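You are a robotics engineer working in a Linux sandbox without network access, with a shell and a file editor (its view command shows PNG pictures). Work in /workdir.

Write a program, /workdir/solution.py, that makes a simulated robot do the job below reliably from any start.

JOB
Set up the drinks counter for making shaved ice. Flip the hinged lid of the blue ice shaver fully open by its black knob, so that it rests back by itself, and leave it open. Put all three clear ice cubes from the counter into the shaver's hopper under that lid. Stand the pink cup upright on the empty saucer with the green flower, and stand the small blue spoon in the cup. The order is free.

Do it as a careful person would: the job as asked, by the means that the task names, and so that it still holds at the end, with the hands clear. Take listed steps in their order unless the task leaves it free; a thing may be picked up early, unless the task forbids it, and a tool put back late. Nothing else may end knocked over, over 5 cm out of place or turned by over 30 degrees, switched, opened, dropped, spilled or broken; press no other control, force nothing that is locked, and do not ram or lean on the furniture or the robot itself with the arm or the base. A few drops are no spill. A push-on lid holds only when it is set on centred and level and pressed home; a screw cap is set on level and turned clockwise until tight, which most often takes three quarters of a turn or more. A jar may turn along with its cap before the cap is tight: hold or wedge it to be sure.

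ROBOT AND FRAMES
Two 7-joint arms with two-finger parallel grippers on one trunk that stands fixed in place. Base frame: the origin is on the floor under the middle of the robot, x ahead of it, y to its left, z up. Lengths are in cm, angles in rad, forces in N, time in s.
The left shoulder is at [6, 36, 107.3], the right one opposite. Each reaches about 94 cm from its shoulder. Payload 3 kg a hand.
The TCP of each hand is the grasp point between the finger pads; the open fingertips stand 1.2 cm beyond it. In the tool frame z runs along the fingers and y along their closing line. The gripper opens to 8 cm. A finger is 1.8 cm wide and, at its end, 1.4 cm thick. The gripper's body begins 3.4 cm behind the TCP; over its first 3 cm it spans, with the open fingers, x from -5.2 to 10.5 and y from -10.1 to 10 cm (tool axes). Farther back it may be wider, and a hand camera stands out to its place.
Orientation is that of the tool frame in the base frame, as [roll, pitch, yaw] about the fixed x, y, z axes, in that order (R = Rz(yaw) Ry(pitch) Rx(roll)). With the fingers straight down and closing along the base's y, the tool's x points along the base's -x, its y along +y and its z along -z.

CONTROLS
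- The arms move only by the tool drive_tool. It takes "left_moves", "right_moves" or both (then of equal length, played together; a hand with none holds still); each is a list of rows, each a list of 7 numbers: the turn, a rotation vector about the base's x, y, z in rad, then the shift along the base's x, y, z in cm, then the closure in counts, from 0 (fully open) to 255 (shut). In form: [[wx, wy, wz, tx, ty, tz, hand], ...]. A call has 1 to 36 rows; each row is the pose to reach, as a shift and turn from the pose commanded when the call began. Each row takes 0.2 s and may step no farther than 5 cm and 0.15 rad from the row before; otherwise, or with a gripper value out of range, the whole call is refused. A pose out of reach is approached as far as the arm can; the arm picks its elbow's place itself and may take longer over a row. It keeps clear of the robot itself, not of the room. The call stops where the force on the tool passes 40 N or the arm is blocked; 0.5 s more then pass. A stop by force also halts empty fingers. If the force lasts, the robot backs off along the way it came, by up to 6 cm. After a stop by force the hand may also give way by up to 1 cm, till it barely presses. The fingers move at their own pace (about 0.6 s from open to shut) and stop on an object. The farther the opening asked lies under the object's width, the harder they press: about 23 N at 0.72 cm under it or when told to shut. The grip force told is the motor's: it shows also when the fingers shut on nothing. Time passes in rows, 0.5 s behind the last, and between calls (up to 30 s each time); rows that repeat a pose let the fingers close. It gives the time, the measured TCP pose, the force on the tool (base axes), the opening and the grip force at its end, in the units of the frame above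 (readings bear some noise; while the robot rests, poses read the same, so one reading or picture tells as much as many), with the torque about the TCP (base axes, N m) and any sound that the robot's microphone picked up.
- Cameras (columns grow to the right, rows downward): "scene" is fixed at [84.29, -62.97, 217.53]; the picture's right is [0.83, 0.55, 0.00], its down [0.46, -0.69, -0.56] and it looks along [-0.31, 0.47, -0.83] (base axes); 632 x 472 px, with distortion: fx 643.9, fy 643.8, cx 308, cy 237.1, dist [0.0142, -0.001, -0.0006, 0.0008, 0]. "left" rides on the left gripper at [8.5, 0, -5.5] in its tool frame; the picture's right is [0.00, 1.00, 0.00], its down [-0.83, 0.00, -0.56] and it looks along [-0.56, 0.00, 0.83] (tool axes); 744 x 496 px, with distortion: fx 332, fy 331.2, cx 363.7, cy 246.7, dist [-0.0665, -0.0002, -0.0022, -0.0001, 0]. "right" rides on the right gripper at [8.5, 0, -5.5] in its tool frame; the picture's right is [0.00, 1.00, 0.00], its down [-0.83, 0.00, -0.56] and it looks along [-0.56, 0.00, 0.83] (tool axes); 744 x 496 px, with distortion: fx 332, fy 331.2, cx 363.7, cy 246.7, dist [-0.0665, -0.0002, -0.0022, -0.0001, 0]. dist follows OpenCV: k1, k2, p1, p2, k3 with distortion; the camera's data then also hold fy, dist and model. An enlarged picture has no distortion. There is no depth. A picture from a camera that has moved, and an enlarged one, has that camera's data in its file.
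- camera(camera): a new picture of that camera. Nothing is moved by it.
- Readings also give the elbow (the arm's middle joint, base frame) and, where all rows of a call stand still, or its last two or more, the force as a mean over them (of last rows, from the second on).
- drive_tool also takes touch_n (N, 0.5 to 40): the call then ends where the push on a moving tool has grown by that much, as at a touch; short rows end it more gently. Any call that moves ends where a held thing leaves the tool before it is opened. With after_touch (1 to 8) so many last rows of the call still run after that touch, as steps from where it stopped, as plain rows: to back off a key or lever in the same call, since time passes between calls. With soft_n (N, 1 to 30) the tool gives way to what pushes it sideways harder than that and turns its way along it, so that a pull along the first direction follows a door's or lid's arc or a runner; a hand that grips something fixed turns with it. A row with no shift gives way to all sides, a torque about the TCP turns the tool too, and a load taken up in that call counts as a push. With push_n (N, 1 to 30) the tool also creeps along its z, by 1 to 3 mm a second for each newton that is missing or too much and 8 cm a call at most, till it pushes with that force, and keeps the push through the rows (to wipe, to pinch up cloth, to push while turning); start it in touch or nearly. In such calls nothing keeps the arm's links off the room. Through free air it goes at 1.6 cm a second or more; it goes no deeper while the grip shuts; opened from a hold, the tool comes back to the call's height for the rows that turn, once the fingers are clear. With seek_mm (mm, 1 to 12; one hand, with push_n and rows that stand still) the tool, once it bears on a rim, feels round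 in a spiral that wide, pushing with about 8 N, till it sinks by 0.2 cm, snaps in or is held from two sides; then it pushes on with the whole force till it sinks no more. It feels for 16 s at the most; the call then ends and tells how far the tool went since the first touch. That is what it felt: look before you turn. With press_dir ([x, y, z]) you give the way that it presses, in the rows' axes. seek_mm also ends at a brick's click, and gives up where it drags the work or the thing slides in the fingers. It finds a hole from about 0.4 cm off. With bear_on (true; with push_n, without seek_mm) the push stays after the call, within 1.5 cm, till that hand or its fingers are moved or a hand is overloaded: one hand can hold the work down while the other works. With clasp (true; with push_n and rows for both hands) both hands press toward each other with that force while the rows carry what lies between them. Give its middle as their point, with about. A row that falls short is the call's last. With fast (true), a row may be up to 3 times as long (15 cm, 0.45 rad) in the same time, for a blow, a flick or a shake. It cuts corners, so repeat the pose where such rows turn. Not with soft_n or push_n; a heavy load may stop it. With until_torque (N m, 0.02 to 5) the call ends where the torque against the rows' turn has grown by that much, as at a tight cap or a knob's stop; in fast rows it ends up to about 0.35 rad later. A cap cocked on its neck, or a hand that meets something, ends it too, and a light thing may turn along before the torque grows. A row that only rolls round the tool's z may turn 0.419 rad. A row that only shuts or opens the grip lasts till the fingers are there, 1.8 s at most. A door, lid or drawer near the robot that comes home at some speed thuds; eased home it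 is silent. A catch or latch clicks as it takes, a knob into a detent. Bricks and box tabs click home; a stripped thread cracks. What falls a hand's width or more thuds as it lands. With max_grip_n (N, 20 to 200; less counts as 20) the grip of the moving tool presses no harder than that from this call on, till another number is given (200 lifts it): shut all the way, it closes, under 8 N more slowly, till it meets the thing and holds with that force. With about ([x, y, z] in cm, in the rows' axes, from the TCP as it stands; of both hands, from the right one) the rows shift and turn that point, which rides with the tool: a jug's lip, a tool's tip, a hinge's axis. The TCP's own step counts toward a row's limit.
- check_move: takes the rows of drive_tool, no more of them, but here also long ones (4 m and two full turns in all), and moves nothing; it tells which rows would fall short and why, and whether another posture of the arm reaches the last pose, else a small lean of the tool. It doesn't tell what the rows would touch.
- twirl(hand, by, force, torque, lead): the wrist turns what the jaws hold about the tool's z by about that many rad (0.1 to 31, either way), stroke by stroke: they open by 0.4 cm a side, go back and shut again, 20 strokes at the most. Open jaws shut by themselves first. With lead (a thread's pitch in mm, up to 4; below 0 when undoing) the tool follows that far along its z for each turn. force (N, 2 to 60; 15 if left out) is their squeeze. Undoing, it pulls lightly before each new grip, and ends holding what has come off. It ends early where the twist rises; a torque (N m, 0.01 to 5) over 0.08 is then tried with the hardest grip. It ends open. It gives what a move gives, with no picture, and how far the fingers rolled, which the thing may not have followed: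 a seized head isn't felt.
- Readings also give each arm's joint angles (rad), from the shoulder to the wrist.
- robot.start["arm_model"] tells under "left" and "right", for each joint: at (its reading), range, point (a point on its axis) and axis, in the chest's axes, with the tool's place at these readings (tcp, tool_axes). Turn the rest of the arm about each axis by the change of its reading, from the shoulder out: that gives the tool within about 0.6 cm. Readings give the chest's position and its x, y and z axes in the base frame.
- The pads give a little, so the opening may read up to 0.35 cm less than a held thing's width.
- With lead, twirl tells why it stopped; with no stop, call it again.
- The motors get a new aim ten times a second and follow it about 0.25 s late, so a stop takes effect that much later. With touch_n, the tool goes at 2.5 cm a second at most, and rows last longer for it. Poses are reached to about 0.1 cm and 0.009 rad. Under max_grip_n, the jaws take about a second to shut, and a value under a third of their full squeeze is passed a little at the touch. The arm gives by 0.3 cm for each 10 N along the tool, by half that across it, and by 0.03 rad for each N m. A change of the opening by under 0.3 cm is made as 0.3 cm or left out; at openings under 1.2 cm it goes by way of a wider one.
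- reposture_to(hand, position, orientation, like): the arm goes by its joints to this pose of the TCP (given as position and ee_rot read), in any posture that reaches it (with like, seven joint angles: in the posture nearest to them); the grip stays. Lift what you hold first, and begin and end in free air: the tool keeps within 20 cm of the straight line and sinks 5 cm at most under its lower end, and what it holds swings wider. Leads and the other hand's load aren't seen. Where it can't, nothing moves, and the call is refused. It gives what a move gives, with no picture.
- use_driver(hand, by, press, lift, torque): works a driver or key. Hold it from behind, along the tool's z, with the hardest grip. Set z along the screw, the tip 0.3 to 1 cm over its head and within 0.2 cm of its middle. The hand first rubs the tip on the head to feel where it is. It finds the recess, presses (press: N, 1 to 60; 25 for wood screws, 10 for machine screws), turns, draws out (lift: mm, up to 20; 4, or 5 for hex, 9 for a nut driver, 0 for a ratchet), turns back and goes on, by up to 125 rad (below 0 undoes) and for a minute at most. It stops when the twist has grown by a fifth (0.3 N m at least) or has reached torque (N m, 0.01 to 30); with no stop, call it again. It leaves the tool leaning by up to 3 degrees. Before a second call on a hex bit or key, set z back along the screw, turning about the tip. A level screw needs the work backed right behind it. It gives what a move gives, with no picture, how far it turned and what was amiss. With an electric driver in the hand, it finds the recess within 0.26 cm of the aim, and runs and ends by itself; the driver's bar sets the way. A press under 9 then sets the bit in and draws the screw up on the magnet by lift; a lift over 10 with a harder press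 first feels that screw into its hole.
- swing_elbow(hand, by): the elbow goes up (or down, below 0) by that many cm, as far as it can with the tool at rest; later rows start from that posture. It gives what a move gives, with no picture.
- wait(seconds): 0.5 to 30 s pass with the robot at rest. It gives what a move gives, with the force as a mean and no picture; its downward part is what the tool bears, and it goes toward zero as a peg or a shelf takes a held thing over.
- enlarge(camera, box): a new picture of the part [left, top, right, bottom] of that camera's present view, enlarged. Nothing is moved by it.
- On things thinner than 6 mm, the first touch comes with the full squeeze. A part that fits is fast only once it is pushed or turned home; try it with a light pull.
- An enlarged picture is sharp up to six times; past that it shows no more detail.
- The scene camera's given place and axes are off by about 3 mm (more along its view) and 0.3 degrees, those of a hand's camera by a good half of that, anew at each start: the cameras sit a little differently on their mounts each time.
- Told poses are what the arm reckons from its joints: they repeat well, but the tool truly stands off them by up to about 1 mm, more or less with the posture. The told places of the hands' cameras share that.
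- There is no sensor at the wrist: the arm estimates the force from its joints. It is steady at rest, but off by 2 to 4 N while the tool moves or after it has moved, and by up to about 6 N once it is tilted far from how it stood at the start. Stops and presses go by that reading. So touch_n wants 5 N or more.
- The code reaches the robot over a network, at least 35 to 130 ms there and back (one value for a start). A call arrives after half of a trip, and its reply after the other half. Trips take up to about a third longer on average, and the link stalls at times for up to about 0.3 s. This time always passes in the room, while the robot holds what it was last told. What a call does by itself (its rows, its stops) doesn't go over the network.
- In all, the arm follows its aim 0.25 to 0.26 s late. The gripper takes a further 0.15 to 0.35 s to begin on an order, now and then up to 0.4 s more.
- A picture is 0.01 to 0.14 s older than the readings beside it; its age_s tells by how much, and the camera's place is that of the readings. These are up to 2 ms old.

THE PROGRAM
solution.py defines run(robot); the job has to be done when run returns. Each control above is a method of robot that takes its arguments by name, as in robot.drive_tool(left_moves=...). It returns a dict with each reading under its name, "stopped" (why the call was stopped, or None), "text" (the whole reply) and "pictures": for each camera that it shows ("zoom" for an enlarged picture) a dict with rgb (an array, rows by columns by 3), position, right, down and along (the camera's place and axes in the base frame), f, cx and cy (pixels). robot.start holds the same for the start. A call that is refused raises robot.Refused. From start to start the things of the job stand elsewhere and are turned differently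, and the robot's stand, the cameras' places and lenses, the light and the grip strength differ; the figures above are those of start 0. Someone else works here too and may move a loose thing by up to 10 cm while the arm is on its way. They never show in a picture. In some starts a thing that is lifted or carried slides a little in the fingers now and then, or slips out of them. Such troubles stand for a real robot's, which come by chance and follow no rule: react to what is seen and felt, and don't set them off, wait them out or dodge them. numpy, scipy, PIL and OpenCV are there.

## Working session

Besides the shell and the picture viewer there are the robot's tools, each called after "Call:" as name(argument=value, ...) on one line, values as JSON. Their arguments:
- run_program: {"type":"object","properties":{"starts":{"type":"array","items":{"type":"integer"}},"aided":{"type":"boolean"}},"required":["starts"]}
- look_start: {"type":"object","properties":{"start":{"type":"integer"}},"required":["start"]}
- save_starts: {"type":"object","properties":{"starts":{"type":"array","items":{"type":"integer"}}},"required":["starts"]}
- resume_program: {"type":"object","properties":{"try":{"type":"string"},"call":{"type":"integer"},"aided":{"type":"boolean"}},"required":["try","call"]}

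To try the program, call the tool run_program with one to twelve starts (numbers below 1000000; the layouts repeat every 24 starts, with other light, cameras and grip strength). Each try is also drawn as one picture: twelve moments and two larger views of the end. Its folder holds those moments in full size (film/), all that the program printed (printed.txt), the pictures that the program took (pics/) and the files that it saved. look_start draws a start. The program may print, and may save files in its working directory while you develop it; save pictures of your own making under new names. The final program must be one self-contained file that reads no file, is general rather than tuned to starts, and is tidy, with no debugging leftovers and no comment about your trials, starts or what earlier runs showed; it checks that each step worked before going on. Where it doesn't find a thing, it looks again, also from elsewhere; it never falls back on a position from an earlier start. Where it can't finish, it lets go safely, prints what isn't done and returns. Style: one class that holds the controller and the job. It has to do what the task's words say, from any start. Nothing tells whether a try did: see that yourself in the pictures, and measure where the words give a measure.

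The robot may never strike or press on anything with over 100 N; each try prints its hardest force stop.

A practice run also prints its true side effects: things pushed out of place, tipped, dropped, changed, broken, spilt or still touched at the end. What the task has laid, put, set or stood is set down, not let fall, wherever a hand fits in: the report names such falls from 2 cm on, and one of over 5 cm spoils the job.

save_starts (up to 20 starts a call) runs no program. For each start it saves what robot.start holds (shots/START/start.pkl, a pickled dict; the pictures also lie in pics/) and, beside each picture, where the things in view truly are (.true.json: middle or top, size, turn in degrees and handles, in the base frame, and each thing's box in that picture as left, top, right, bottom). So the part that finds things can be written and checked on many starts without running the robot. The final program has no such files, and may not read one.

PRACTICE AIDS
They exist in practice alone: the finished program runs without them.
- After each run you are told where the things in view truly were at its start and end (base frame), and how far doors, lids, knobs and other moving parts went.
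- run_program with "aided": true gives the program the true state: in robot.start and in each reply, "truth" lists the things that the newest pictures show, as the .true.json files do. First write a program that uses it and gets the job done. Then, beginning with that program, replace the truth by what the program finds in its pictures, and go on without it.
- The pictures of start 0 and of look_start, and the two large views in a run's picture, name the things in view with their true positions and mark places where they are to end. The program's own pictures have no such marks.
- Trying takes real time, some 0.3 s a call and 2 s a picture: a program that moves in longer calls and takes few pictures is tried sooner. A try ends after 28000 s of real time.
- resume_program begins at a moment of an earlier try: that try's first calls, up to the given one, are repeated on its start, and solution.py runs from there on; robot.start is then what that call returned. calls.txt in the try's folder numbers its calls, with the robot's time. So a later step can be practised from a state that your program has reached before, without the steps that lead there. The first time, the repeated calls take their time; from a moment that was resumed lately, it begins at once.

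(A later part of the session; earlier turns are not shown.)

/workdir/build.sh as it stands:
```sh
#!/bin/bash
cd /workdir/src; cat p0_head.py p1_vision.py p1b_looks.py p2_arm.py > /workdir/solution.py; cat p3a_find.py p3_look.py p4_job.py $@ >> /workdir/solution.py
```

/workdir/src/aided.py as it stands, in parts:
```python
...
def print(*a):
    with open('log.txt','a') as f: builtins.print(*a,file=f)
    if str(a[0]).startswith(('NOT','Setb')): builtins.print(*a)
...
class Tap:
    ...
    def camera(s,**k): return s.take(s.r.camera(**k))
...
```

```bash
cd /workdir && cat -n src/p3a_find.py; ls runs/023_start154/pics | grep png | tr '\n' ' '; sed -n 100,132p runs/023_start154/calls.txt | tr '\n' '|'
```

```text
     1	    # ---------------------------------------------------------------- finding things in pictures
     2	
     3	    def limbs(self, hand):
     4	        """Solids that fit the arm closely, to tell what it hides from a camera."""
     5	        balls, tool = self.forearm(hand, self.joints(hand))
     6	        elbow, wrist, half = balls[:2].mean(0), balls[10], self.width(hand) / 2
     7	        finger = (half + 1.0, 1.1, -1.2, 1.3), (half + 1.9, 1.6, -3.5, -1.0)
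     8	        fingers = [box([-1.1, side * middle - thick, low], [1.1, side * middle + thick, high], *tool)
     9	                   for side in (-1, 1) for middle, thick, low, high in finger]
    10	        return fingers + [rod(self.arms[hand]["points"][0], elbow, 6.5), rod(elbow, wrist, 6.5),
    11	                          box([-5, -5, -27], [5, 5, -12], *tool), box([-2.7, -10.3, -13], [2.7, 10.3, -3.3], *tool),
    12	                          box([3, -3.2, -9.5], [11.5, 3.2, -4.5], *tool)]
    13	
    14	    def as_view(self, picture, camera):
    15	        """A picture that was just taken, with its camera's place corrected and with what the robot hides in it."""
    16	        view = {key: np.array(value) if isinstance(value, (list, tuple)) else value for key, value in picture.items()}
    17	        if camera in HANDS:
    18	            view["position"] = view["position"] + self.pose(camera)[1] @ self.mount[camera]
    19	        view["robot"] = depth_map(view, self.limbs("left") + self.limbs("right"))
    20	        return view
    21	
    22	    def check_mount(self, hand, view):
    23	        """Measures, on the open fingers, how far the hand's camera sits off its told place."""
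    24	        tool, uncovered = self.pose(hand), dict(view, depth=np.full_like(view["robot"], 999))
    25	        seen, merit = self.fit([uncovered], "fingers", tool, [0.2, 0.2, 0.2, 0, 0, 0], (0.2, 0.1, 0.05, 0.03), tool)
    26	        if merit > LOOKS["fingers"]["sure"]:
    27	            self.mount[hand] += (tool[0] - seen[0]) @ tool[1]
    28	
    29	    def mind_cover(self, views, names=MACHINES, cup=None):
    30	        """Marks in the pictures what is hidden by the robot, the named things and a cup in the given frame."""
    31	        solids = self.solids(only=names) + ([rod([0, 0, 1], [0, 0, CUP_HEIGHT], CUP_RIM - 0.6, *cup)] if cup else [])
    32	        for view in views:
    33	            view["depth"] = np.minimum(view["robot"], depth_map(view, solids))
    34	
    35	    def merit(self, views, name, frames, blur):
    36	        looks = LOOKS[name]
    37	        return ((1 - looks["by_paint"]) * edge_match(views, looks, frames, blur)
    38	                + looks["by_paint"] * paint_match(views, looks["paint"], frames, looks["in_sight"]))
    39	
    40	    def fit(self, views, name, frame, spread, blurs=(0.3, 0.15, 0.08), about=None, first_tries=90):
    41	        """Improves a thing's frame by a narrowing random search. Gives the frame and its merit.
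    42	
    43	        The spread gives the doubt in the shifts along the axes of about, and in the turns round them that follow.
    44	        """
    45	        def moved(changes):
    46	            turned = turn(changes[..., 3:], 1.0)
    47	            return compose(about, compose((apply(turned, changes[..., :3]), turned), compose(inverse(about), frame)))
    48	
    49	        about = about or (frame[0], np.eye(3))
    50	        mean, spread, count = np.zeros(6), np.array(spread, float), first_tries
    51	        for blur in np.repeat(blurs, 3):
    52	            tries = mean + spread * np.r_[np.zeros((1, 6)), self.random.normal(size=(count, 6))]
    53	            merits = self.merit(views, name, moved(tries), blur)
    54	            best = tries[np.argsort(-merits)[:8]]
    55	            mean, count = np.average(best, 0, 1 / np.arange(1, 9) ** 2), 90
    56	            spread = 0.35 * spread + 0.65 * np.minimum(1.3 * best.std(0), spread)
    57	        return moved(mean), merits.max()
    58	
    59	    def ground(self, points, margin=0.0):
    60	        """How far the shaver's foot or the saucer would raise a thing at these places."""
    61	        height = np.zeros(len(points))
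    62	        if self.shaver is not None:
    63	            off = np.abs((points - self.shaver[0]) @ self.shaver[1])[:, :2]
    64	            height[np.all(off < np.add([10, 9], margin), 1)] = FOOT_HEIGHT
    65	        if self.saucer is not None:
    66	            off = np.linalg.norm(points[:, :2] - self.saucer[:2], axis=1)
    67	            height[off < SAUCER_RADIUS - 2 + 3 * margin] = SAUCER_WELL
    68	        return height
    69	
    70	    def search(self, views, name, near=None, count=3, highest=None):
    71	        """Tries a thing all over the counter, or near a place. Gives the best frames with their merits.
    72	
    73	        With highest, it is tried on top of what is no higher than that, and kept away from what is higher.
    74	        """
    75	        looks = LOOKS[name]
    76	        low, high = ((18, -45), (95, 55)) if near is None else (near[:2] - 16, near[:2] + 16)
    77	        x, y = np.meshgrid(*[np.arange(a, b, looks["grid"]) for a, b in zip(low, high)])
    78	        places = np.c_[x.ravel(), y.ravel(), np.full(x.size, COUNTER + looks["height"])]
    79	        if self.front is not None:
    80	            places = places[self.over_counter(places, 0.0)]
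    81	        if highest is not None:
    82	            places = places[self.ground(places, 1.0) <= highest]
    83	            places[:, 2] += self.ground(places)
    84	        if not len(places):
    85	            return []
    86	        paint, (anchor, *_) = next(iter(looks["paint"].items()))
    87	        shown = paint_match(views, {paint: anchor[None] * UP}, (places, np.eye(3)))
    88	        places = places[np.argsort(-shown)[:np.clip(np.sum(shown > 0.2), 1, 24000 // len(looks["yaws"]))]]
    89	        axes = np.tile(turn(UP, looks["yaws"]), (len(places), 1, 1))
    90	        positions = np.repeat(places, len(looks["yaws"]), 0) - axes @ (anchor * [1, 1, 0])
    91	        merits = np.concatenate([self.merit(views, name, (positions[part], axes[part]), 0.5 * looks["grid"])
    92	                                 for part in np.array_split(np.arange(len(axes)), len(axes) // 3000 + 1)])
    93	        found = []
    94	        while len(found) < count and merits.max() > -1:
    95	            best = np.argmax(merits)
    96	            frame, merit = self.refit(views, name, (positions[best], axes[best]))
    97	            left_its_ground = highest is not None and np.ptp(self.ground(np.array([frame[0], positions[best]]))) > 0
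    98	            found.append((frame, merit - 0.2 * left_its_ground))
    99	            merits[np.linalg.norm(positions - positions[best], axis=1) < 2.5] = -1
   100	        return sorted(found, key=lambda pair: -pair[1])
   101	
   102	    def refit(self, views, name, frame):
   103	        """Fits a thing that stands on its ground from a rough frame."""
   104	        grid, yaws = LOOKS[name]["grid"], LOOKS[name]["yaws"]
   105	        spread = [0.6 * grid, 0.6 * grid, 0, 0, 0, np.ptp(yaws[:2]) / 2]
   106	        return self.fit(views, name, frame, spread, grid * np.array([0.4, 0.2, 0.1]))
   107	
   108	    def find(self, views, name, guesses=(), near=None, highest=None):
   109	        """The frame in which the pictures show a thing, or None. Guesses are favoured a little."""
   110	        fitted = [self.refit(views, name, guess) for guess in guesses if guess is not None]
   111	        found = [(frame, merit + 0.1) for frame, merit in fitted] + self.search(views, name, near, highest=highest)
   112	        frame, merit = max(found, key=lambda pair: pair[1], default=(None, 0))
   113	        return frame if merit > LOOKS[name]["sure"] else None
   114	
   115	    def find_counter(self, views):
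   116	        """The counter's front edge and its right end are where the light top ends above the dark floor."""
   117	        def edge(places, across, along, span):
   118	            points = COUNTER * UP + places[:, None, None] * across + span[:, None] * along
   119	            total = count = 0
   120	            for view in views:
   121	                light = np.log(cv2.GaussianBlur(view["rgb"][..., 1].astype(np.float32), (0, 0), 0.8) + 12)
   122	                inner, outer = project(view, points + 1.3 * across), project(view, points + 0.3 * across)
   123	                seen = unhidden(view, *inner) & unhidden(view, *outer)
   124	                step = look_up(light, inner[0].reshape(-1, 2)) - look_up(light, outer[0].reshape(-1, 2))
   125	                total += np.sum(np.clip(step, -0.5, 0.5).reshape(seen.shape) * seen, 1)
   126	                count += seen.sum(1)
   127	            return places[np.argmax(total / np.maximum(count, len(span)))]
   128	
   129	        x, y, _ = self.shaver[0]
   130	        self.front = edge(np.arange(14, x - 12, 0.5), AHEAD, LEFT, y + np.arange(-10, 50))
   131	        self.end = edge(y - np.arange(9, 45, 0.5), LEFT, AHEAD, self.front + np.arange(1, 45))
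   132	
   133	    def find_machines(self, views):
   134	        """Finds the shaver, and the grater that stands in the arms' way; of the grater the clearest sighting counts."""
   135	        self.mind_cover(views, [])
   136	        self.shaver = self.find(views, "shaver", [self.shaver]) or self.shaver
   137	        self.mind_cover(views, ["shaver", "lid"])
   138	        sightings = [(self.grater, self.grater_merit)] + self.search(views, "grater")
   139	        self.grater, self.grater_merit = max(sightings, key=lambda pair: pair[1])
   140	
   141	    def refit_shaver(self, views):
   142	        """Corrects the shaver's frame from close by."""
   143	        self.mind_cover(views, ["grater"])
   144	        frame, merit = self.fit(views, "shaver", self.shaver, [0.3, 0.3, 0, 0, 0, 0.7])
   145	        frame = frame if merit > LOOKS["shaver"]["sure"] else self.find(views, "shaver", near=self.shaver[0])
   146	        if frame is None:
   147	            raise RuntimeError("the shaver was not seen")
   148	        self.shaver = frame
   149	
   150	    def find_lid(self, views):
   151	        """Measures how far the lid stands open."""
   152	        self.mind_cover(views, ["grater"])
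   153	        angles = np.arange(-3, LID_OPEN + 8, 0.5)
   154	        merits = self.merit(views, "lid", self.lid_frame(angles), 0.2)
   155	        if merits.max() < LOOKS["lid"]["sure"]:
   156	            raise RuntimeError("the lid was not seen")
   157	        self.lid = np.clip(angles[np.argmax(merits)], 0, LID_OPEN)
   158	
   159	    def misses_at(self, place):
   160	        """How often the eye or the fingers have found nothing at this place."""
   161	        return sum(np.linalg.norm(place - other) < 1.5 for other in self.empty_places)
   162	
   163	    def find_cubes(self, views, near=None, highest=0.0):
   164	        """Frames and merits of what look like cubes, the likeliest first. Places found empty count for less."""
   165	        self.mind_cover(views, cup=self.cup)
   166	        found = [(frame, merit - 0.1 * self.misses_at(frame[0]))
   167	                 for frame, merit in self.search(views, "cube", near, 6, highest)]
   168	        return distinct([(frame, merit) for frame, merit in found if merit > LOOKS["cube"]["sure"]])
   169	
   170	    def find_cube_again(self, views, expected):
   171	        """The cube in or near the expected frame that is none of the other known cubes, or None."""
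   172	        found = [(frame, merit) for frame, merit in self.find_cubes(views, expected[0])
   173	                 if all(np.linalg.norm(frame[0] - other[0]) > 2.0 for other in self.cubes)]
   174	        frame, merit = self.fit(views, "cube up close", expected, [0.25, 0.25, 0, 0, 0, 7], (0.16, 0.1))
   175	        frame, merit = max([(frame, merit + 0.18)] + found, key=lambda pair: pair[1])
   176	        return frame if merit > LOOKS["cube"]["sure"] else None
   177	
   178	    def find_cup(self, views, near=None):
   179	        self.mind_cover(views)
   180	        return self.find(views, "cup", near=near, highest=FOOT_HEIGHT)
   181	
   182	    def find_saucer(self, views, cup, near=None):
   183	        """The middle of the saucer's foot, or None. The cup may stand on it and hide the flower."""
   184	        self.mind_cover(views, cup=cup)
   185	        places = self.saucer, cup and cup[0]
   186	        guesses = [(np.r_[place[:2], COUNTER], np.eye(3)) for place in places if place is not None]
   187	        frame = self.find(views, "saucer", guesses, near)
   188	        return frame and frame[0]
   189	
   190	    def find_tableware(self, views, near=None):
   191	        """Finds the cup and the saucer; the cup twice, since it stands higher if the saucer is under it."""
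   192	        cup = self.find_cup(views, near)
   193	        self.saucer = self.find_saucer(views, cup, near)
   194	        self.cup = cup and self.find_cup(views, cup[0])
   195	
   196	    def find_lying_spoon(self, views, expected=None):
   197	        """The spoon's frame, or None. The shaver's foot is left out, since it is of much the same blue."""
   198	        self.mind_cover(views, cup=self.cup)
   199	        return self.find(views, "lying spoon", [expected], expected and expected[0], highest=SAUCER_WELL)
   200	
   201	    def find_leaning_spoon(self, views):
   202	        """The frame of the spoon if it leans in the cup, else None."""
   203	        self.mind_cover(views)
   204	        bearing, slope = combinations(np.arange(0, 360, 4), [38, 43, 48])
   205	        axes = turn(UP, bearing) @ turn(LEFT, slope)
   206	        positions = self.cup[0] + 2.9 * heading(bearing) + 0.25 * UP - SPOON_HALF * axes[..., 0]
   207	        best = np.argmax(self.merit(views, "spoon", (positions, axes), 0.3))
   208	        frame, merit = self.fit(views, "spoon", (positions[best], axes[best]), [0.3, 0.3, 0.15, 2, 2, 4], (0.25, 0.12))
   209	        return frame if merit > LOOKS["spoon"]["sure"] / 2 else None
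   210	
   211	    def find_load(self, views, hand):
   212	        """Measures how the held thing sits in the fingers. Gives how far that is from what was assumed.
   213	
   214	        Only a much better match counts as a sign that it has slid or pivoted since it was gripped.
   215	        """
   216	        load, assumed, tool = self.load[hand], self.held_frame(hand), self.pose(hand)
   217	        name, as_gripped = load["name"], compose(tool, inverse(load["first_grasp"]))
   218	        about = tool[0], as_gripped[1] if name == "spoon" else tool[1]
   219	        self.mind_cover(views, ["shaver", "lid", "grater"])
   220	        still = self.fit(views, name, as_gripped, [0.12, 0.08, 0.12, 1, 2, 1], (0.2, 0.1), about)
   221	        slid = self.fit(views, name, as_gripped, LOOKS[name]["play"], (0.5, 0.25, 0.1), about, first_tries=4000)
   222	        if slid[1] > max(still[1] + 0.15, LOOKS[name]["sure"] + 0.1):
   223	            frame = slid[0]
   224	        else:
   225	            frame = still[0] if still[1] > LOOKS[name]["sure"] else as_gripped
   226	        load["grasp"] = compose(inverse(frame), tool)
   227	        points = load["shape"][:, :3]
   228	        return np.linalg.norm(placed(points, *frame) - placed(points, *assumed), axis=1).max()
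   229	
000_left.png 000_right.png 000_scene.png 007_right.png 009_right.png 013_left.png 015_left.png 016_scene.png 020_right.png 021_zoom.png 025_right.png 026_zoom.png 037_right.png 038_zoom.png 043_left.png 053_left.png 054_zoom.png 068_left.png 080_left.png 081_zoom.png 095_right.png 104_right.png 105_zoom.png 118_right.png 125_right.png 126_zoom.png 134_right.png 140_left.png 150_left.png 151_zoom.png 154_left.png 155_zoom.png 158_right.png 161_right.png 164_left.png 166_left.png 167_scene.png 171_right.png 173_right.png 176_left.png 178_left.png 179_scene.png 183_right.png 185_right.png 190_left.png 192_left.png 193_scene.png 197_right.png 199_right.png 201_right.png 206_left.png 209_left.png 210_scene.png 215_right.png 217_right.png 219_right.png 222_left.png 224_left.png 225_scene.png 228_right.png 231_right.png 233_right.png 238_left.png 242_left.png 243_scene.png 246_right.png 249_right.png 251_right.png 254_left.png 256_left.png 257_scene.png 260_right.png 262_right.png 265_right.png 270_left.png 275_right.png 276_zoom.png 278_right.png 280_right.png 286_left.png 288_left.png 289_scene.png 293_right.png 100 169.7 s drive_tool|101 174.6 s drive_tool|102 174.7 s camera|103 174.8 s enlarge|104 176.5 s drive_tool|105 178.0 s drive_tool|106 180.2 s drive_tool|107 181.4 s drive_tool|108 182.8 s drive_tool|109 184.3 s reposture_to|110 184.4 s camera|111 190.1 s reposture_to|112 191.3 s drive_tool|113 193.8 s reposture_to|114 195.4 s reposture_to|115 195.4 s camera|116 198.3 s drive_tool|117 201.7 s drive_tool|118 204.0 s drive_tool|119 204.8 s drive_tool|120 206.0 s drive_tool|121 207.3 s drive_tool|122 209.6 s reposture_to|123 212.0 s reposture_to|124 212.1 s camera|125 212.2 s enlarge|126 213.9 s reposture_to|127 213.9 s camera|128 214.1 s enlarge|129 221.0 s reposture_to|130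 223.6 s reposture_to|131 223.6 s camera|132 225.6 s reposture_to|
```

```bash
cd /workdir && rm -f v/a.png && python3 -c "
from PIL import Image
d='runs/023_start154/pics/'
names=['140_left','150_left','151_zoom','154_left','155_zoom','164_left']
ims=[Image.open(d+n+'.png').convert('RGB').resize((620,413)) for n in names]
W=Image.new('RGB',(1240,413*3))
for i,im in enumerate(ims): W.paste(im,((i%2)*620,(i//2)*413))
W.save('v/a.png')
"; cat runs/023_start154/pics/150_left.json | head -c 600; echo;  cat runs/023_start154/pics/154_left.json | head -c 600
```

```text
{"position": [42.56, 23.9, 109.27], "right": [0.5012, -0.8653, -0.0004], "down": [-0.3375, -0.1959, 0.9207], "along": [-0.7968, -0.4614, -0.3903], "f": 332.0, "cx": 363.7, "cy": 246.7, "fy": 331.2, "dist": [-0.0665, -0.0002, -0.0022, -0.0001, 0], "model": "radial", "age_s": 0.095}
{"position": [42.97, 24.05, 111.24], "right": [0.4859, -0.874, -0.0113], "down": [-0.4908, -0.2835, 0.8239], "along": [-0.7232, -0.3949, -0.5666], "f": 332.0, "cx": 363.7, "cy": 246.7, "fy": 331.2, "dist": [-0.0665, -0.0002, -0.0022, -0.0001, 0], "model": "radial", "age_s": 0.093}
```

View /workdir/v/a.png

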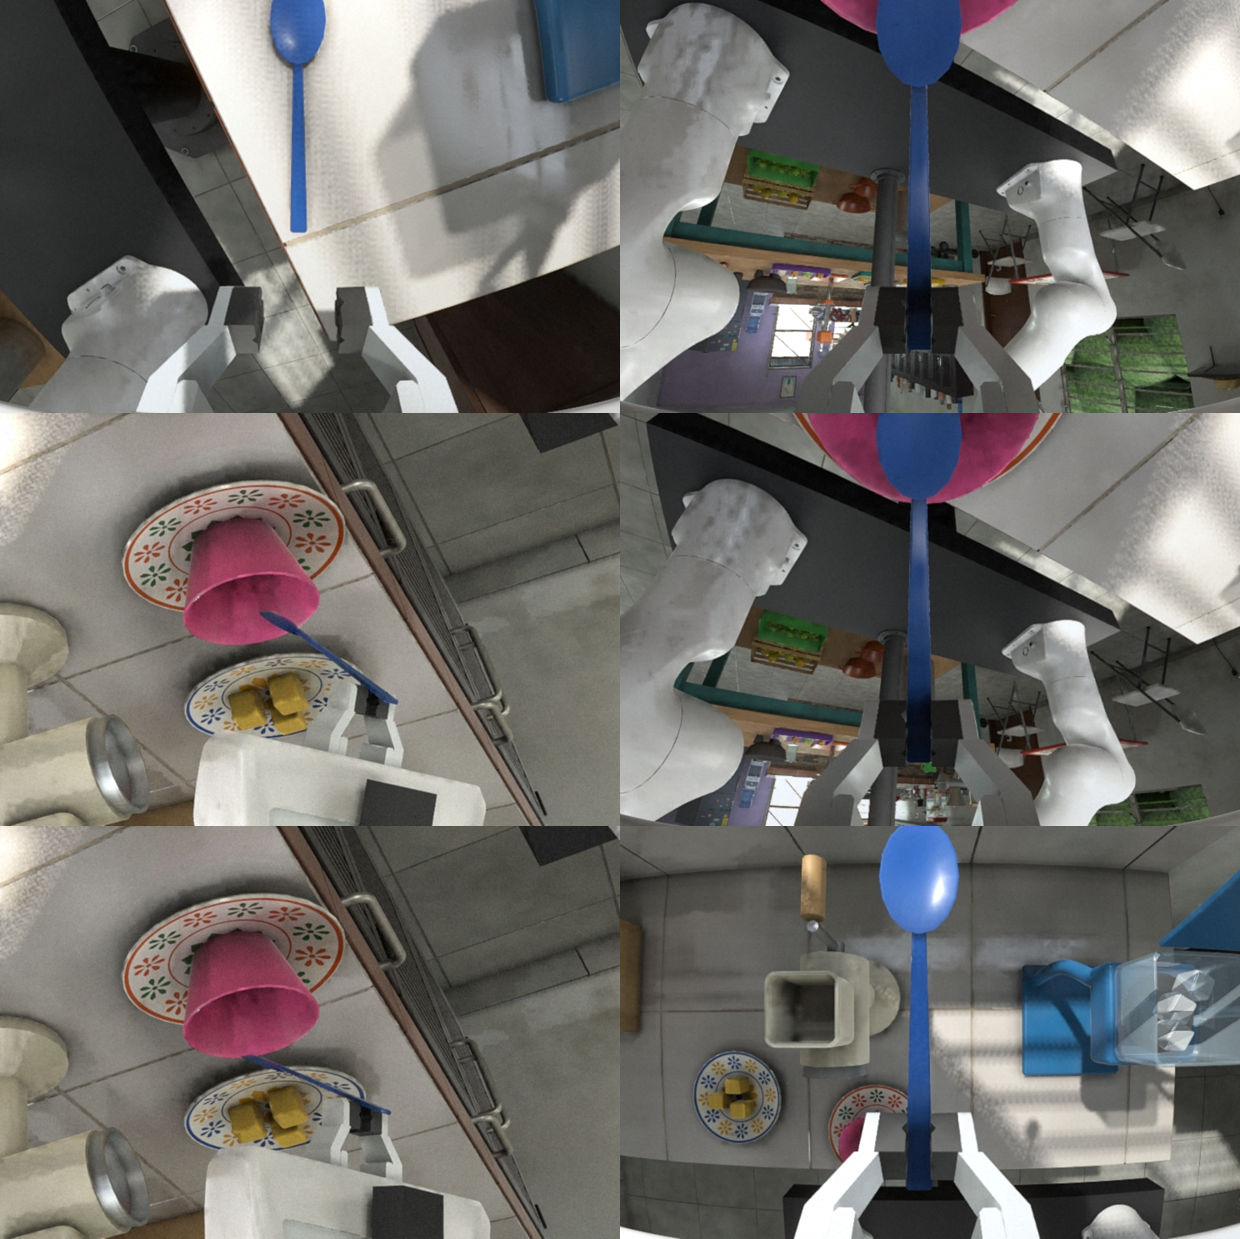

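```bash
cd /workdir && ./build.sh aided.py && tail -3 solution.py && cat src/p1b_looks.py && sed -n 1,110p src/p0_head.py
```

```text
Logged.comb_for_cubes=_comb
def run(robot):
    Logged(Tap(robot)).run()
# Paints: hue, its spread, and the least saturation.
PAINTS = {"pink": (340, 14, 0.3), "teal": (208, 12, 0.15), "navy": (224, 13, 0.14), "green": (125, 45, 0.15),
          "orange": (12, 16, 0.15), "wood": (33, 8, 0.28)}
# Edges (y, z) of a fully open finger on the side that faces the hand's camera.
FINGER_LINES = [[(4.05, 0.96), (5.43, 0.97), (5.43, -0.48)], [(4.94, 0.95), (4.95, -0.53), (3.95, -0.52)],
                [(5.58, -0.56), (6.64, -2.15), (6.64, -2.8)],
                [(5.86, -2.14), (4.8, -0.56), (3.89, -1.54), (4.49, -2.73)]]
# How things look, each in its own frame.
#   edges, faint, in_sight: the outline, the faintest edges that count, the share that has to be in sight.
#   paint, by_paint: spots that show a paint, and the weight of the paint beside the edges.
#   sure: the merit from which the thing counts as seen.
#   height, grid, yaws: for a search, the frame's height over the ground, the grid's step, the turns to try.
#   play: how far the thing may shift and turn while the fingers hold it.
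LOOKS = {
    "fingers": {
        "edges": drawn(*[np.array([[0.9, side * y, z] for y, z in line]) for line in FINGER_LINES for side in (-1, 1)],
                       step=0.3),
        "faint": (0.15, 0.3), "in_sight": 0.5, "paint": {}, "by_paint": 0.0, "sure": 0.35},
    "cube": {
        "edges": outline(block(-CUBE_HALF, CUBE_HALF, 0.25), step=0.85),
        "paint": {"ice": np.r_[[np.zeros(3)], circle(1.0, 0, 8)]},
        "faint": (0.04, 0.03), "in_sight": 0.75, "by_paint": 0.0, "sure": 0.55,
        "height": CUBE_HALF[2], "grid": 0.4, "yaws": np.arange(0, 90, 15)},
    "cup": {
        "edges": outline(np.r_[circle(4.97, 6.5), circle(CUP_FOOT, 0)], step=1.2),
        "paint": {"pink": np.r_[[3 * UP], circle(4.2, 5.8, 12), circle(2.9, 1.0, 8)]},
        "faint": (1.0, 0.2), "in_sight": 0.5, "by_paint": 0.5, "sure": 0.58,
        "height": 0.0, "grid": 1.0, "yaws": [0], "play": [0.5, 0.1, 0.7, 2, 16, 2]},
    "saucer": {
        "edges": drawn(ring(7.9, 2.05), ring(8.4, 1.9), ring(4.5, 1.05), step=1.5),
        "paint": {"green": circle(2.6, 1.0, 18), "orange": circle(8.1, 1.95, 36)},
        "faint": (0.3, 0.1), "in_sight": 0.5, "by_paint": 0.5, "sure": 0.4,
        "height": 0.0, "grid": 0.6, "yaws": [0]},
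    "spoon": {
        "edges": outline(np.array([[x, side * y, z] for x, y in ((-7, 0.5), (3, 0.22))
                                   for side in (-1, 1) for z in (-0.2, 0)]),
                         np.r_[circle(1, 0.15, 16), circle(0.5, -0.2, 16)] * [2, 1.4, 1] + 5.1 * AHEAD),
        "paint": {"navy": np.r_[circle(0.8, 0, 6) + 5 * AHEAD, np.linspace(-6.5 * AHEAD, 6.5 * AHEAD, 14)]},
        "faint": (1.0, 0.2), "in_sight": 0.5, "by_paint": 0.5, "sure": 0.48,
        "height": 0.2, "grid": 0.6, "yaws": np.arange(0, 360, 5), "play": [3.5, 0.05, 0.3, 0, 18, 1]},
    "shaver": {
        "edges": outline(block([-10, -9, 0], [10, 9, 1.3], 0.35), block([-6, -6, 16], [6, 6, 20], 0.4),
                         block([-5.5, -5.5, 20], [5.5, 5.5, 26], 0.3), roller([0, -8.4, 26.5], [0, -16, 26.5], 1.2),
                         step=1.0),
        "paint": {"teal": np.r_[[18 * UP], block([-8, -7, 1], [8, 7, 1.4]), block([-5, -5, 17], [5, 5, 19])],
                  "wood": np.linspace([0, -9, 26.5], [0, -15.5, 26.5], 6)},
        "faint": (0.15, 0.1), "in_sight": 0.5, "by_paint": 0.3, "sure": 0.25,
        "height": 0.0, "grid": 1.2, "yaws": np.arange(-40, 41, 8)},
    "lid": {
        "edges": outline(block([-5.3, -5.45, 26.2], [5.5, 5.45, 26.6]), roller(KNOB - 0.4 * UP, KNOB + 0.3 * UP, 1.05)),
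        "paint": {"teal": block([-4.4, -4.4, 26.2], [4.4, 4.4, 26.5])},
        "faint": (0.15, 0.1), "in_sight": 0.5, "by_paint": 0.2, "sure": 0.3},
    "grater": {
        "edges": np.r_[outline(roller([0, 0, 0], [0, 0, 1], 7), roller([-11.2, 0, 15.5], [-9.8, 0, 15.5], 4.0),
                               roller([-9.8, 0, 15.5], [3, 0, 15.5], 4.2), roller([5.5, 0, 23], [11.8, 0, 23], 1.2),
                               block([-7.35, -3.45, 19], [-0.55, 3.45, 25.5]), step=1.0),
                       drawn(square([-3.95, 0, 25.5], 2.95), square([-3.95, 0, 25.5], 3.35), step=1.0)],
        "paint": {"wood": np.linspace([8.5, 0, 23], [11, 0, 23], 3)},
        "faint": (0.08, 0.05), "in_sight": 0.5, "by_paint": 0.0, "sure": 0.18,
        "height": 0.0, "grid": 1.0, "yaws": np.arange(-40, 41, 8)},
}
LOOKS["cube up close"] = dict(LOOKS["cube"], paint={})
LOOKS["lying spoon"] = dict(LOOKS["spoon"], in_sight=0.7)
CLEARLY_A_CUBE = 0.63
MACHINES = ("shaver", "legs", "hopper", "lid", "grater")


"""Sets up the drinks counter: opens the ice shaver, loads the ice, stands the cup and the spoon.

Things are found by fitting their outlines to camera pictures. Each hand motion is picked from many
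candidates by testing reach and clearance on a model of the arms and the counter. Lengths are in cm
and in the base frame; angles are in degrees unless they belong to joints or to rows.
"""
import contextlib
import itertools

import cv2
import numpy as np
from scipy import ndimage
from scipy.spatial import ConvexHull
from scipy.spatial.transform import Rotation

HANDS = ("left", "right")
SIDE = {"left": 1.0, "right": -1.0}
AHEAD, LEFT, UP = np.eye(3)
ASKEW = np.array([0.48, 0.6, 0.64])
FINGERS_DOWN = np.diag([-1.0, 1.0, -1.0])

# The robot: full opening, wrist geometry, hand camera in the tool frame, postures that seed the IK.
OPEN = 8.0
WRIST_BACK, WRIST_OFFSET, WRIST_REACH = 20.7, 8.8, 71.3
CAMERA_AT = np.array([8.5, 0.0, -5.5])
CAMERA_AXES = np.array([[0.0, -0.8265, -0.563], [1.0, 0.0, 0.0], [0.0, -0.563, 0.8265]])
REST_POSTURE = np.array([-0.35, -0.75, 0.0, 1.95, 0.0, 1.75, -0.9])
SEEDS = np.array([[-1.1, 0.5, 1.3, 1.7, -0.6, 1.2, 0.0], [-0.5, 0.3, 0.6, 1.7, -0.2, 1.2, 0.0],
                  [0.0, 0.2, 0.0, 1.7, 0.0, 1.2, 0.0], [0.5, 0.3, -0.6, 1.7, 0.2, 1.2, 0.0],
                  [1.1, 0.5, -1.3, 1.7, 0.6, 1.2, 0.0], [0.0, 0.2, 0.0, 1.7, 1.4, 1.5, 0.0],
                  [0.0, 0.2, 0.0, 1.7, -1.4, 1.5, 0.0]])
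# Balls round the forearm with all joints at zero: link, offset from the wrist (y inward), radius.
ARM_BALLS = np.array([[3, 8.2, 5, -38.4, 6.5], [3, 8.2, -5, -38.4, 6.5], [3, 2, 0, -32, 6.5],
                      [4, 0, 0, -26, 6.2], [4, 0, 0, -21, 6.2], [4, 0, 3, -16.5, 5.5],
                      [4, 0, 7.5, -13, 3.8], [4, 0, 8.5, -9.5, 3.6], [4, 0, 8.5, -5.5, 4.2],
                      [4, 0, 7.5, 0, 5.6], [4, 0, 3.5, 0, 5.5], [5, 0, -0.5, 0, 5.7],
                      [5, -4.4, 0, 0, 5.3]])

# The furniture and the things. The shaver's points are given from the middle of its foot.
COUNTER, COUNTER_DEPTH = 90.0, 57.5
HINGE = np.array([5.7, 0.0, 26.4])
KNOB = np.array([-3.0, 0.0, 28.55])
KNOB_WIDTH, LID_OPEN, LID_STAYS = 2.2, 110.0, 68.0
FOOT_HEIGHT, HOPPER_FLOOR, HOPPER_HALF = 1.4, 20.4, 4.8
CUBE_HALF = np.array([1.4, 1.4, 1.3])
CUBES = 3
CUP_HEIGHT, CUP_RIM, CUP_FOOT, CUP_FLOOR = 6.6, 4.9, 3.25, 0.4
SAUCER_RADIUS, SAUCER_HEIGHT, SAUCER_WELL = 8.5, 2.0, 1.0
SPOON_HALF = 7.0
SPOON_BALLS = np.array([[x, 0, 0.3, 0.5] for x in np.arange(-6.5, 6.6, 1.0)] + [[5, y, 0, 0.2] for y in (-1.2, 1.2)])


# -------------------------------------------------------------------- geometry

def unit(vector):
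    vector = np.asarray(vector, float)
    return vector / np.linalg.norm(vector, axis=-1, keepdims=True)


def turn(axis, degrees):
    """Rotation matrices about one or many unit axes by one or many angles."""
    vectors = np.asarray(axis, float) * np.radians(degrees)[..., None]
    return Rotation.from_rotvec(vectors.reshape(-1, 3)).as_matrix().reshape(vectors.shape + (3,))


def turn_between(start, end):
    """Rotation vectors, in base axes, that lead from one orientation to the other."""
    relative = end @ np.swapaxes(start, -1, -2)
    return Rotation.from_matrix(relative.reshape(-1, 3, 3)).as_rotvec().reshape(relative.shape[:-1])


def apply(rotations, vectors):
    return np.einsum("...ij,...j->...i", rotations, vectors)


def axes_along(z, x_hint):
    """Right-handed axes with the given z, and x as near to the hint as can be."""
    z = unit(z)
    y = unit(np.cross(z, x_hint))
    return np.stack([np.cross(y, z), y, np.broadcast_to(z, y.shape)], -1)


def heading(degrees):
    return turn(UP, degrees)[..., 0]


def combinations(*choices):
    """One array per list of choices; together they run through every combination."""
    return np.array(list(itertools.product(*choices)), float).T


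def stroke(poses, steps):
    """Fills in waypoints between key poses (position, axes), each of them one or a batch."""
    shape = np.broadcast_shapes(*[np.shape(p)[:-1] for p, _ in poses], *[r.shape[:-2] for _, r in poses])
    poses = [(np.broadcast_to(p, shape + (3,)), np.broadcast_to(r, shape + (3, 3))) for p, r in poses]
    points, axes = [poses[0][0]], [poses[0][1]]
    for (p0, r0), (p1, r1), count in zip(poses, poses[1:], steps):
        swing = turn_between(r0, r1)
        for share in np.arange(1, count + 1) / count:
            points.append(p0 + share * (p1 - p0))
            axes.append(turn(swing, np.degrees(share)) @ r0)
    return np.stack(points, -2), np.stack(axes, -3)


def box(low, high, origin=np.zeros(3), axes=np.eye(3)):
    """A solid is (centre, axes, half sizes, whether it is round about its z)."""
    low, high = np.array(low, float), np.array(high, float)
    return origin + axes @ (low + high) / 2, axes, (high - low) / 2, False
```

Call:
run_program(starts=[154,152,149,147], aided=true)

```text
start 154: the program ran to its end; ended at 264 s after 152 calls; force stops 0; side effects: ice cube was let fall 2 cm into its place; picture: runs/024_start154/film.png
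truly, at the start (base frame, cm): ice shaver lid middle [59.8, -13.0, 116.5], turned to -0.0 degrees (shut 0.0, open 110.0); ice cube middle [57.8, 8.5, 91.3], turned -88.0 degrees; ice cube middle [37.2, 2.7, 91.3], turned 44.0 degrees; ice cube middle [70.2, 9.0, 91.3], turned -111.0 degrees; sundae cup middle [47.0, -31.2, 93.3], turned -172.0 degrees; talavera saucer middle [40.1, 22.3, 91.0], turned -151.0 degrees; enamel spoon middle [36.2, -17.8, 90.2], turned 68.0 degrees; sundae cup top [47.0, -31.2, 90.4], turned -172.0 degrees; ice shaver crank middle [60.0, -23.5, 114.4], turned to 0.0 degrees (shut 0.0, open 360.0); rotary grater crank middle [70.9, 25.0, 110.9], turned to 0.0 degrees (shut 0.0, open 360.0); rotary grater middle [62.5, 25.0, 102.7], turned -90.0 degrees
truly, at the end (base frame, cm): ice shaver lid middle [67.8, -13.0, 121.9], turned to 109.7 degrees (shut 0.0, open 110.0); ice cube middle [62.7, -14.2, 111.7], turned 138.0 degrees; ice shaver hopper top [60.0, -13.0, 110.4], turned -90.0 degrees; ice cube middle [59.1, -12.7, 111.7], turned 145.0 degrees; ice cube middle [57.9, -13.0, 114.3], turned -85.0 degrees; sundae cup middle [39.8, 22.3, 94.3], turned -171.0 degrees; talavera saucer middle [40.1, 22.3, 91.0], turned -151.0 degrees; enamel spoon middle [38.2, 20.6, 95.9], turned 46.0 degrees; sundae cup top [39.8, 22.3, 91.4], turned -171.0 degrees; ice shaver crank middle [60.0, -23.5, 114.4], turned to 0.0 degrees (shut 0.0, open 360.0)
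truly, parts that move: ice shaver lid turns from 0 (shut) to 110 (open) degrees: -0 at the start, -0 to 109.7 on the way, 109.7 at the end; ice shaver crank turns from 0 (shut) to 360 (open) degrees: 0 at the start, 0 to 0 on the way, 0 at the end; rotary grater crank turns from 0 (shut) to 360 (open) degrees: 0 at the start, 0 to 0 on the way, 0 at the end; fourth drinks drawer slides from 0 (shut) to 340 (open) mm: 0 at the start, 0 to 0 on the way, 0 at the end; third drinks drawer slides from 0 (shut) to 340 (open) mm: 0 at the start, 0 to 0 on the way, 0 at the end

start 152: the program ran to its end; ended at 301 s after 179 calls; force stops 0; side effects: none; picture: runs/024_start152/film.png
truly, at the start (base frame, cm): ice shaver lid middle [68.4, -3.0, 116.5], turned to -0.0 degrees (shut 0.0, open 110.0); ice cube middle [53.9, 6.4, 91.3], turned 178.0 degrees; ice shaver hopper top [68.6, -3.0, 110.4], turned -90.0 degrees; ice cube middle [40.8, 16.5, 91.3], turned -68.0 degrees; ice cube middle [78.8, 23.8, 91.3], turned 36.0 degrees; sundae cup middle [52.1, -18.4, 93.3], turned -85.0 degrees; talavera saucer middle [47.4, 33.0, 91.0], turned -120.0 degrees; enamel spoon middle [65.3, -20.0, 90.2], turned -130.0 degrees; sundae cup top [52.1, -18.4, 90.4], turned -85.0 degrees
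truly, at the end (base frame, cm): ice shaver lid middle [76.4, -3.0, 121.9], turned to 110.0 degrees (shut 0.0, open 110.0); ice cube middle [66.3, -3.9, 111.7], turned 171.0 degrees; ice shaver hopper top [68.6, -3.0, 110.4], turned -90.0 degrees; ice cube middle [70.6, -4.3, 111.7], turned -77.0 degrees; ice cube middle [68.7, -3.2, 114.3], turned -31.0 degrees; sundae cup middle [47.4, 32.9, 94.3], turned -88.0 degrees; talavera saucer middle [47.4, 33.0, 91.0], turned -120.0 degrees; enamel spoon middle [45.0, 33.0, 96.0], turned -1.0 degrees; sundae cup top [47.4, 32.9, 91.4], turned -88.0 degrees
truly, parts that move: ice shaver lid turns from 0 (shut) to 110 (open) degrees: -0 at the start, -0 to 110 on the way, 110 at the end; ice shaver crank turns from 0 (shut) to 360 (open) degrees: -0 at the start, -0 to -0 on the way, -0 at the end; rotary grater crank turns from 0 (shut) to 360 (open) degrees: 0 at the start, 0 to 0 on the way, 0 at the end; fourth drinks drawer slides from 0 (shut) to 340 (open) mm: 0 at the start, 0 to 0 on the way, 0 at the end; third drinks drawer slides from 0 (shut) to 340 (open) mm: 0 at the start, 0 to 0 on the way, 0 at the end

start 149: the program ran to its end; ended at 302 s after 178 calls; force stops 0; side effects: none; picture: runs/024_start149/film.png
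truly, at the start (base frame, cm): ice shaver lid middle [54.8, -13.0, 116.5], turned to -0.0 degrees (shut 0.0, open 110.0); ice cube middle [50.3, -0.7, 91.3], turned 26.0 degrees; ice shaver hopper top [55.0, -13.0, 110.4], turned -90.0 degrees; ice cube middle [58.9, 3.4, 91.3], turned 64.0 degrees; ice cube middle [63.0, 12.5, 91.3], turned 85.0 degrees; sundae cup middle [32.3, -25.1, 93.3], turned -4.0 degrees; talavera saucer middle [43.5, 25.0, 91.0], turned 112.0 degrees; enamel spoon middle [38.2, 4.2, 90.2], turned 166.0 degrees; sundae cup top [32.3, -25.1, 90.4], turned -4.0 degrees; ice shaver crank middle [55.0, -23.5, 114.4], turned to 0.0 degrees (shut 0.0, open 360.0); ice shaver middle [55.0, -13.0, 103.0], turned -90.0 degrees
truly, at the end (base frame, cm): ice shaver lid middle [62.8, -13.0, 121.9], turned to 109.8 degrees (shut 0.0, open 110.0); ice cube middle [52.5, -12.2, 111.7], turned 53.0 degrees; ice shaver hopper top [55.0, -13.0, 110.4], turned -90.0 degrees; ice cube middle [52.5, -13.4, 114.3], turned 176.0 degrees; ice cube middle [58.2, -12.7, 111.7], turned -91.0 degrees; sundae cup middle [43.3, 24.8, 94.3], turned -35.0 degrees; talavera saucer middle [43.5, 25.0, 91.0], turned 112.0 degrees; enamel spoon middle [40.9, 24.8, 95.9], turned 0.0 degrees; sundae cup top [43.3, 24.8, 91.4], turned -35.0 degrees; ice shaver crank middle [55.0, -23.5, 114.4], turned to 0.0 degrees (shut 0.0, open 360.0)
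truly, parts that move: ice shaver lid turns from 0 (shut) to 110 (open) degrees: -0 at the start, -0 to 109.8 on the way, 109.8 at the end; ice shaver crank turns from 0 (shut) to 360 (open) degrees: 0 at the start, 0 to 0 on the way, 0 at the end; rotary grater crank turns from 0 (shut) to 360 (open) degrees: 0 at the start, 0 to 0 on the way, 0 at the end; street window left first slat turns from 0 (shut) to 88 (open) degrees: 0 at the start, 0 to 0 on the way, 0 at the end; street window right first slat turns from 0 (shut) to 88 (open) degrees: 0 at the start, 0 to 0 on the way, 0 at the end; street window right second slat turns from 0 (shut) to 88 (open) degrees: 0 at the start, 0 to 0 on the way, 0 at the end; fourth drinks drawer slides from 0 (shut) to 340 (open) mm: 0 at the start, 0 to 0 on the way, 0 at the end; third drinks drawer slides from 0 (shut) to 340 (open) mm: 0 at the start, 0 to 0 on the way, 0 at the end

start 147: the program ran to its end; ended at 266 s after 157 calls; force stops 0; side effects: ice cube was let fall 2 cm into its place; picture: runs/024_start147/film.png
truly, at the start (base frame, cm): ice shaver lid middle [74.1, -3.0, 116.5], turned to -0.0 degrees (shut 0.0, open 110.0); ice cube middle [38.3, 2.4, 91.3], turned 173.0 degrees; ice shaver hopper top [74.3, -3.0, 110.4], turned -90.0 degrees; ice cube middle [69.6, 20.2, 91.3], turned -85.0 degrees; ice cube middle [64.8, 12.4, 91.3], turned 14.0 degrees; sundae cup middle [55.6, -4.5, 93.3], turned 69.0 degrees; talavera saucer middle [44.3, 24.0, 91.0], turned -101.0 degrees; enamel spoon middle [38.0, -8.2, 90.2], turned -160.0 degrees; sundae cup top [55.6, -4.5, 90.4], turned 69.0 degrees
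truly, at the end (base frame, cm): ice shaver lid middle [82.1, -3.0, 121.9], turned to 110.0 degrees (shut 0.0, open 110.0); ice cube middle [76.8, -3.5, 111.7], turned 54.0 degrees; ice shaver hopper top [74.2, -3.1, 110.4], turned -90.0 degrees; ice cube middle [71.3, -5.3, 111.8], turned -47.0 degrees; ice cube middle [73.3, -2.1, 111.8], turned -36.0 degrees; sundae cup middle [44.2, 24.0, 94.3], turned 65.0 degrees; talavera saucer middle [44.3, 24.0, 91.0], turned -101.0 degrees; enamel spoon middle [44.9, 26.3, 95.9], turned -108.0 degrees; sundae cup top [44.2, 24.0, 91.4], turned 65.0 degrees
truly, parts that move: ice shaver lid turns from 0 (shut) to 110 (open) degrees: -0 at the start, -0 to 110 on the way, 110 at the end; ice shaver crank turns from 0 (shut) to 360 (open) degrees: -0 at the start, -0 to -0 on the way, 0 at the end; rotary grater crank turns from 0 (shut) to 360 (open) degrees: 0 at the start, 0 to 0 on the way, 0 at the end; street window right first slat turns from 0 (shut) to 88 (open) degrees: 0 at the start, 0 to 0 on the way, 0 at the end; street window left first slat turns from 0 (shut) to 88 (open) degrees: 0 at the start, 0 to 0 on the way, 0 at the end; street window right second slat turns from 0 (shut) to 88 (open) degrees: 0 at the start, 0 to 0 on the way, 0 at the end; fourth drinks drawer slides from 0 (shut) to 340 (open) mm: 0 at the start, 0 to 0 on the way, 0 at the end; third drinks drawer slides from 0 (shut) to 340 (open) mm: 0 at the start, 0 to 0 on the way, 0 at the end
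```

```bash
cd /workdir && cat vt.py; cat build.sh; cat src/x1.py; cat > solution.py <<'EOF'
import pickle
def run(robot):
    out=dict(start=robot.start)
    out['left']=robot.camera(camera='left')
    out['right']=robot.camera(camera='right')
    out['wait']=robot.wait(seconds=0.5)
    pickle.dump(out,open('probe.pkl','wb'))
    for k in ('left','right'):
        print(k,[t for t in out[k].get('truth',[]) if 'spoon' in t['name']])
    print({k:v for k,v in out['wait'].items() if k not in('pictures','text','truth')})
EOF
```

```text
# vision test helpers
import numpy as np,cv2,glob,time,itertools
from data import *
exec(open('src/p0_head.py').read()+open('src/p1_vision.py').read()+open('src/p1b_looks.py').read()+open('src/p2_arm.py').read()+'\n'+open('src/p3a_find.py').read()+open('src/p3_look.py').read()+open('src/p4_job.py').read())
np.set_printoptions(precision=2,suppress=True,linewidth=170)
def truths(d):
    o={}
    for t in things(d,'ice shaver lid'):
        f=np.array(t['pivot'])-HINGE; o['shaver']=[(f,np.eye(3))]; R=turn(LEFT,float(t['now'])); o['lid']=[(f+HINGE-R@HINGE,R)]; o['angle']=t['now']; o['grater']=[(f+[4,38,0],np.eye(3))]
    for t in things(d,'sundae cup'): o['cup']=[(np.array(t['centre'])-3.3*UP,np.eye(3))]
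    for t in things(d,'talavera saucer'):
        if t['centre'][1]<38: o['saucer']=[(np.array(t['centre'])-UP,np.eye(3))]
    for t in things(d,'enamel spoon'): o['spoon']=[(np.array(t['centre']),turn(UP,t['yaw'])@turn(LEFT,float(t['tilt'])))]
    for t in things(d,'ice cube'): o.setdefault('cube',[]).append((np.array(t['centre']),turn(UP,t['yaw'])))
    return o
def overlay(view,items,zoom=1):
    im=cv2.resize(view['rgb'][:,:,::-1],None,fx=zoom,fy=zoom,interpolation=cv2.INTER_CUBIC)
    for name,(p,R),col in items:
        m,s,a,b=np.moveaxis(LOOKS[name]['edges'],1,0); eye=R.T@(view['position']-p)
        on=(((eye-m)*a).sum(1)>0)!=(((eye-m)*b).sum(1)>0)
        uv,dep=project(view,placed(m[on],p,R))
        for u in (uv[dep>1]+0.5)*zoom-0.5:
            if abs(u).max()<5000: cv2.circle(im,tuple(int(x) for x in (u*16).round()),16,col,-1,cv2.LINE_AA,4)
    return im
def crop(im,view,c,r,zoom=1,size=300):
    uv,dep=project(view,np.array(c,float)); h=r*view['f']/dep*zoom; uv=uv*zoom
    M=np.array([[1,0,h-uv[0]],[0,1,h-uv[1]]])*(size/(2*h)); return cv2.warpAffine(im,M,(size,size),flags=cv2.INTER_AREA)
def tile(ims,cols,out='v/a.png'):
    ims=list(ims)
    while len(ims)%cols: ims.append(ims[0]*0)
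    cv2.imwrite(out,np.vstack([np.hstack(ims[i:i+cols]) for i in range(0,len(ims),cols)]))

ST=pickle.load(open('shots/0/start.pkl','rb'))
class R0: start=ST
BOT=ShavedIceSetup(R0)
def reset():
    b=BOT; b.shaver=b.grater=b.saucer=b.cup=b.spoon=None; b.lid=0.0; b.cubes=[]; b.front=None; return b
MOUNT={}
def mkview(d,cal=True):
    run=d['path'].rsplit('/',1)[0]
    if cal and run not in MOUNT:
        BOT.mount={h:np.zeros(3) for h in HANDS}
        for h in HANDS: BOT.check_mount(h,mkview(next(runshots('top_'+h,run)),False))
        MOUNT[run]=BOT.mount
    if cal: BOT.mount=MOUNT[run]
    r={}
    for h in HANDS:
        r[h+'_joint angles']=d['joints'][h]; r[h+'_grip_width']=d['widths'][h]; r[h+'_position']=d['poses'][h][0]; r[h+'_ee_rot']=Rotation.from_matrix(d['poses'][h][1]).as_euler('xyz')
    BOT.reading=r; return BOT.as_view(d['view'],d['camera'])
def startviews(n):
    BOT.reading=pickle.load(open(f'shots/{n}/start.pkl','rb')); ds=startshots(n)
    return [BOT.as_view(d['view'],d['camera']) for d in ds],{k:v for d in ds for k,v in truths(d).items()}
def know(T):
    b=reset()
    if 'shaver' in T: b.shaver=T['shaver'][0]; b.grater=T['grater'][0]; b.lid=T['angle']
    return b
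def err(f,t,sym=360):
    y=np.degrees(np.arctan2(f[1][1,0],f[1][0,0])-np.arctan2(t[1][1,0],t[1][0,0])); return np.r_[(f[0]-t[0])[:2],(y+sym/2)%sym-sym/2]
def restore(d):
    """the bot as it was when shot d was taken"""
    b=BOT; b.mount=d['mount']; r={'t':d['t']}
    for h in HANDS:
        r[h+'_joint angles']=d['joints'][h]; r[h+'_grip_width']=d['widths'][h]; r[h+'_position']=d['poses'][h][0]; r[h+'_ee_rot']=Rotation.from_matrix(d['poses'][h][1]).as_euler('xyz'); r[h+'_grip_force']=0
    b.reading=r
    for k,v in d['state'].items(): setattr(b,k,list(v) if isinstance(v,list) else v)
    b.load={h:(l and dict(l)) for h,l in d['load'].items()}; b.aim={h:b.pose(h) for h in HANDS}
    return b.as_view(d['view'],d['camera'])
def groups(pat,runs):
    G={}
    for d in runshots(pat,runs): G.setdefault((d['path'].rsplit('/',1)[0],d['t']),[]).append(d)
    return list(G.values())
#!/bin/bash
cd /workdir/src; cat p0_head.py p1_vision.py p1b_looks.py p2_arm.py > /workdir/solution.py; cat p3a_find.py p3_look.py p4_job.py $@ >> /workdir/solution.py

def run(robot):
    st=robot.start
    import pickle
    if 'arm_model' not in st: print('keys',list(st))
    j=ShavedIceSetup(robot)
    np.set_printoptions(precision=2,suppress=True,linewidth=200)
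    h='left'
    def go(q,like=True):
        p,a=j.links(h,q)[2]; t=j.reading['t']
        try:
            r=robot.reposture_to(hand=h,position=p.tolist(),orientation=Rotation.from_matrix(a).as_euler('xyz').tolist(),**({'like':q.tolist()} if like else {}))
            j.reading=r; print('  ok',q,j.joints(h),round(r['t']-t,1)); return True
        except robot.Refused as e: print('  refused',q,p,e); return False
    q0=j.joints(h); g=j.parked[h]
    line=np.linspace(q0,g,11); print(j.links(h,line)[2][0])
    for s in (1,0.5,0.25,0.1):
        if go(q0+s*(g-q0)): break
    go(g) or go(g,False)
    go(q0); go(g)
```

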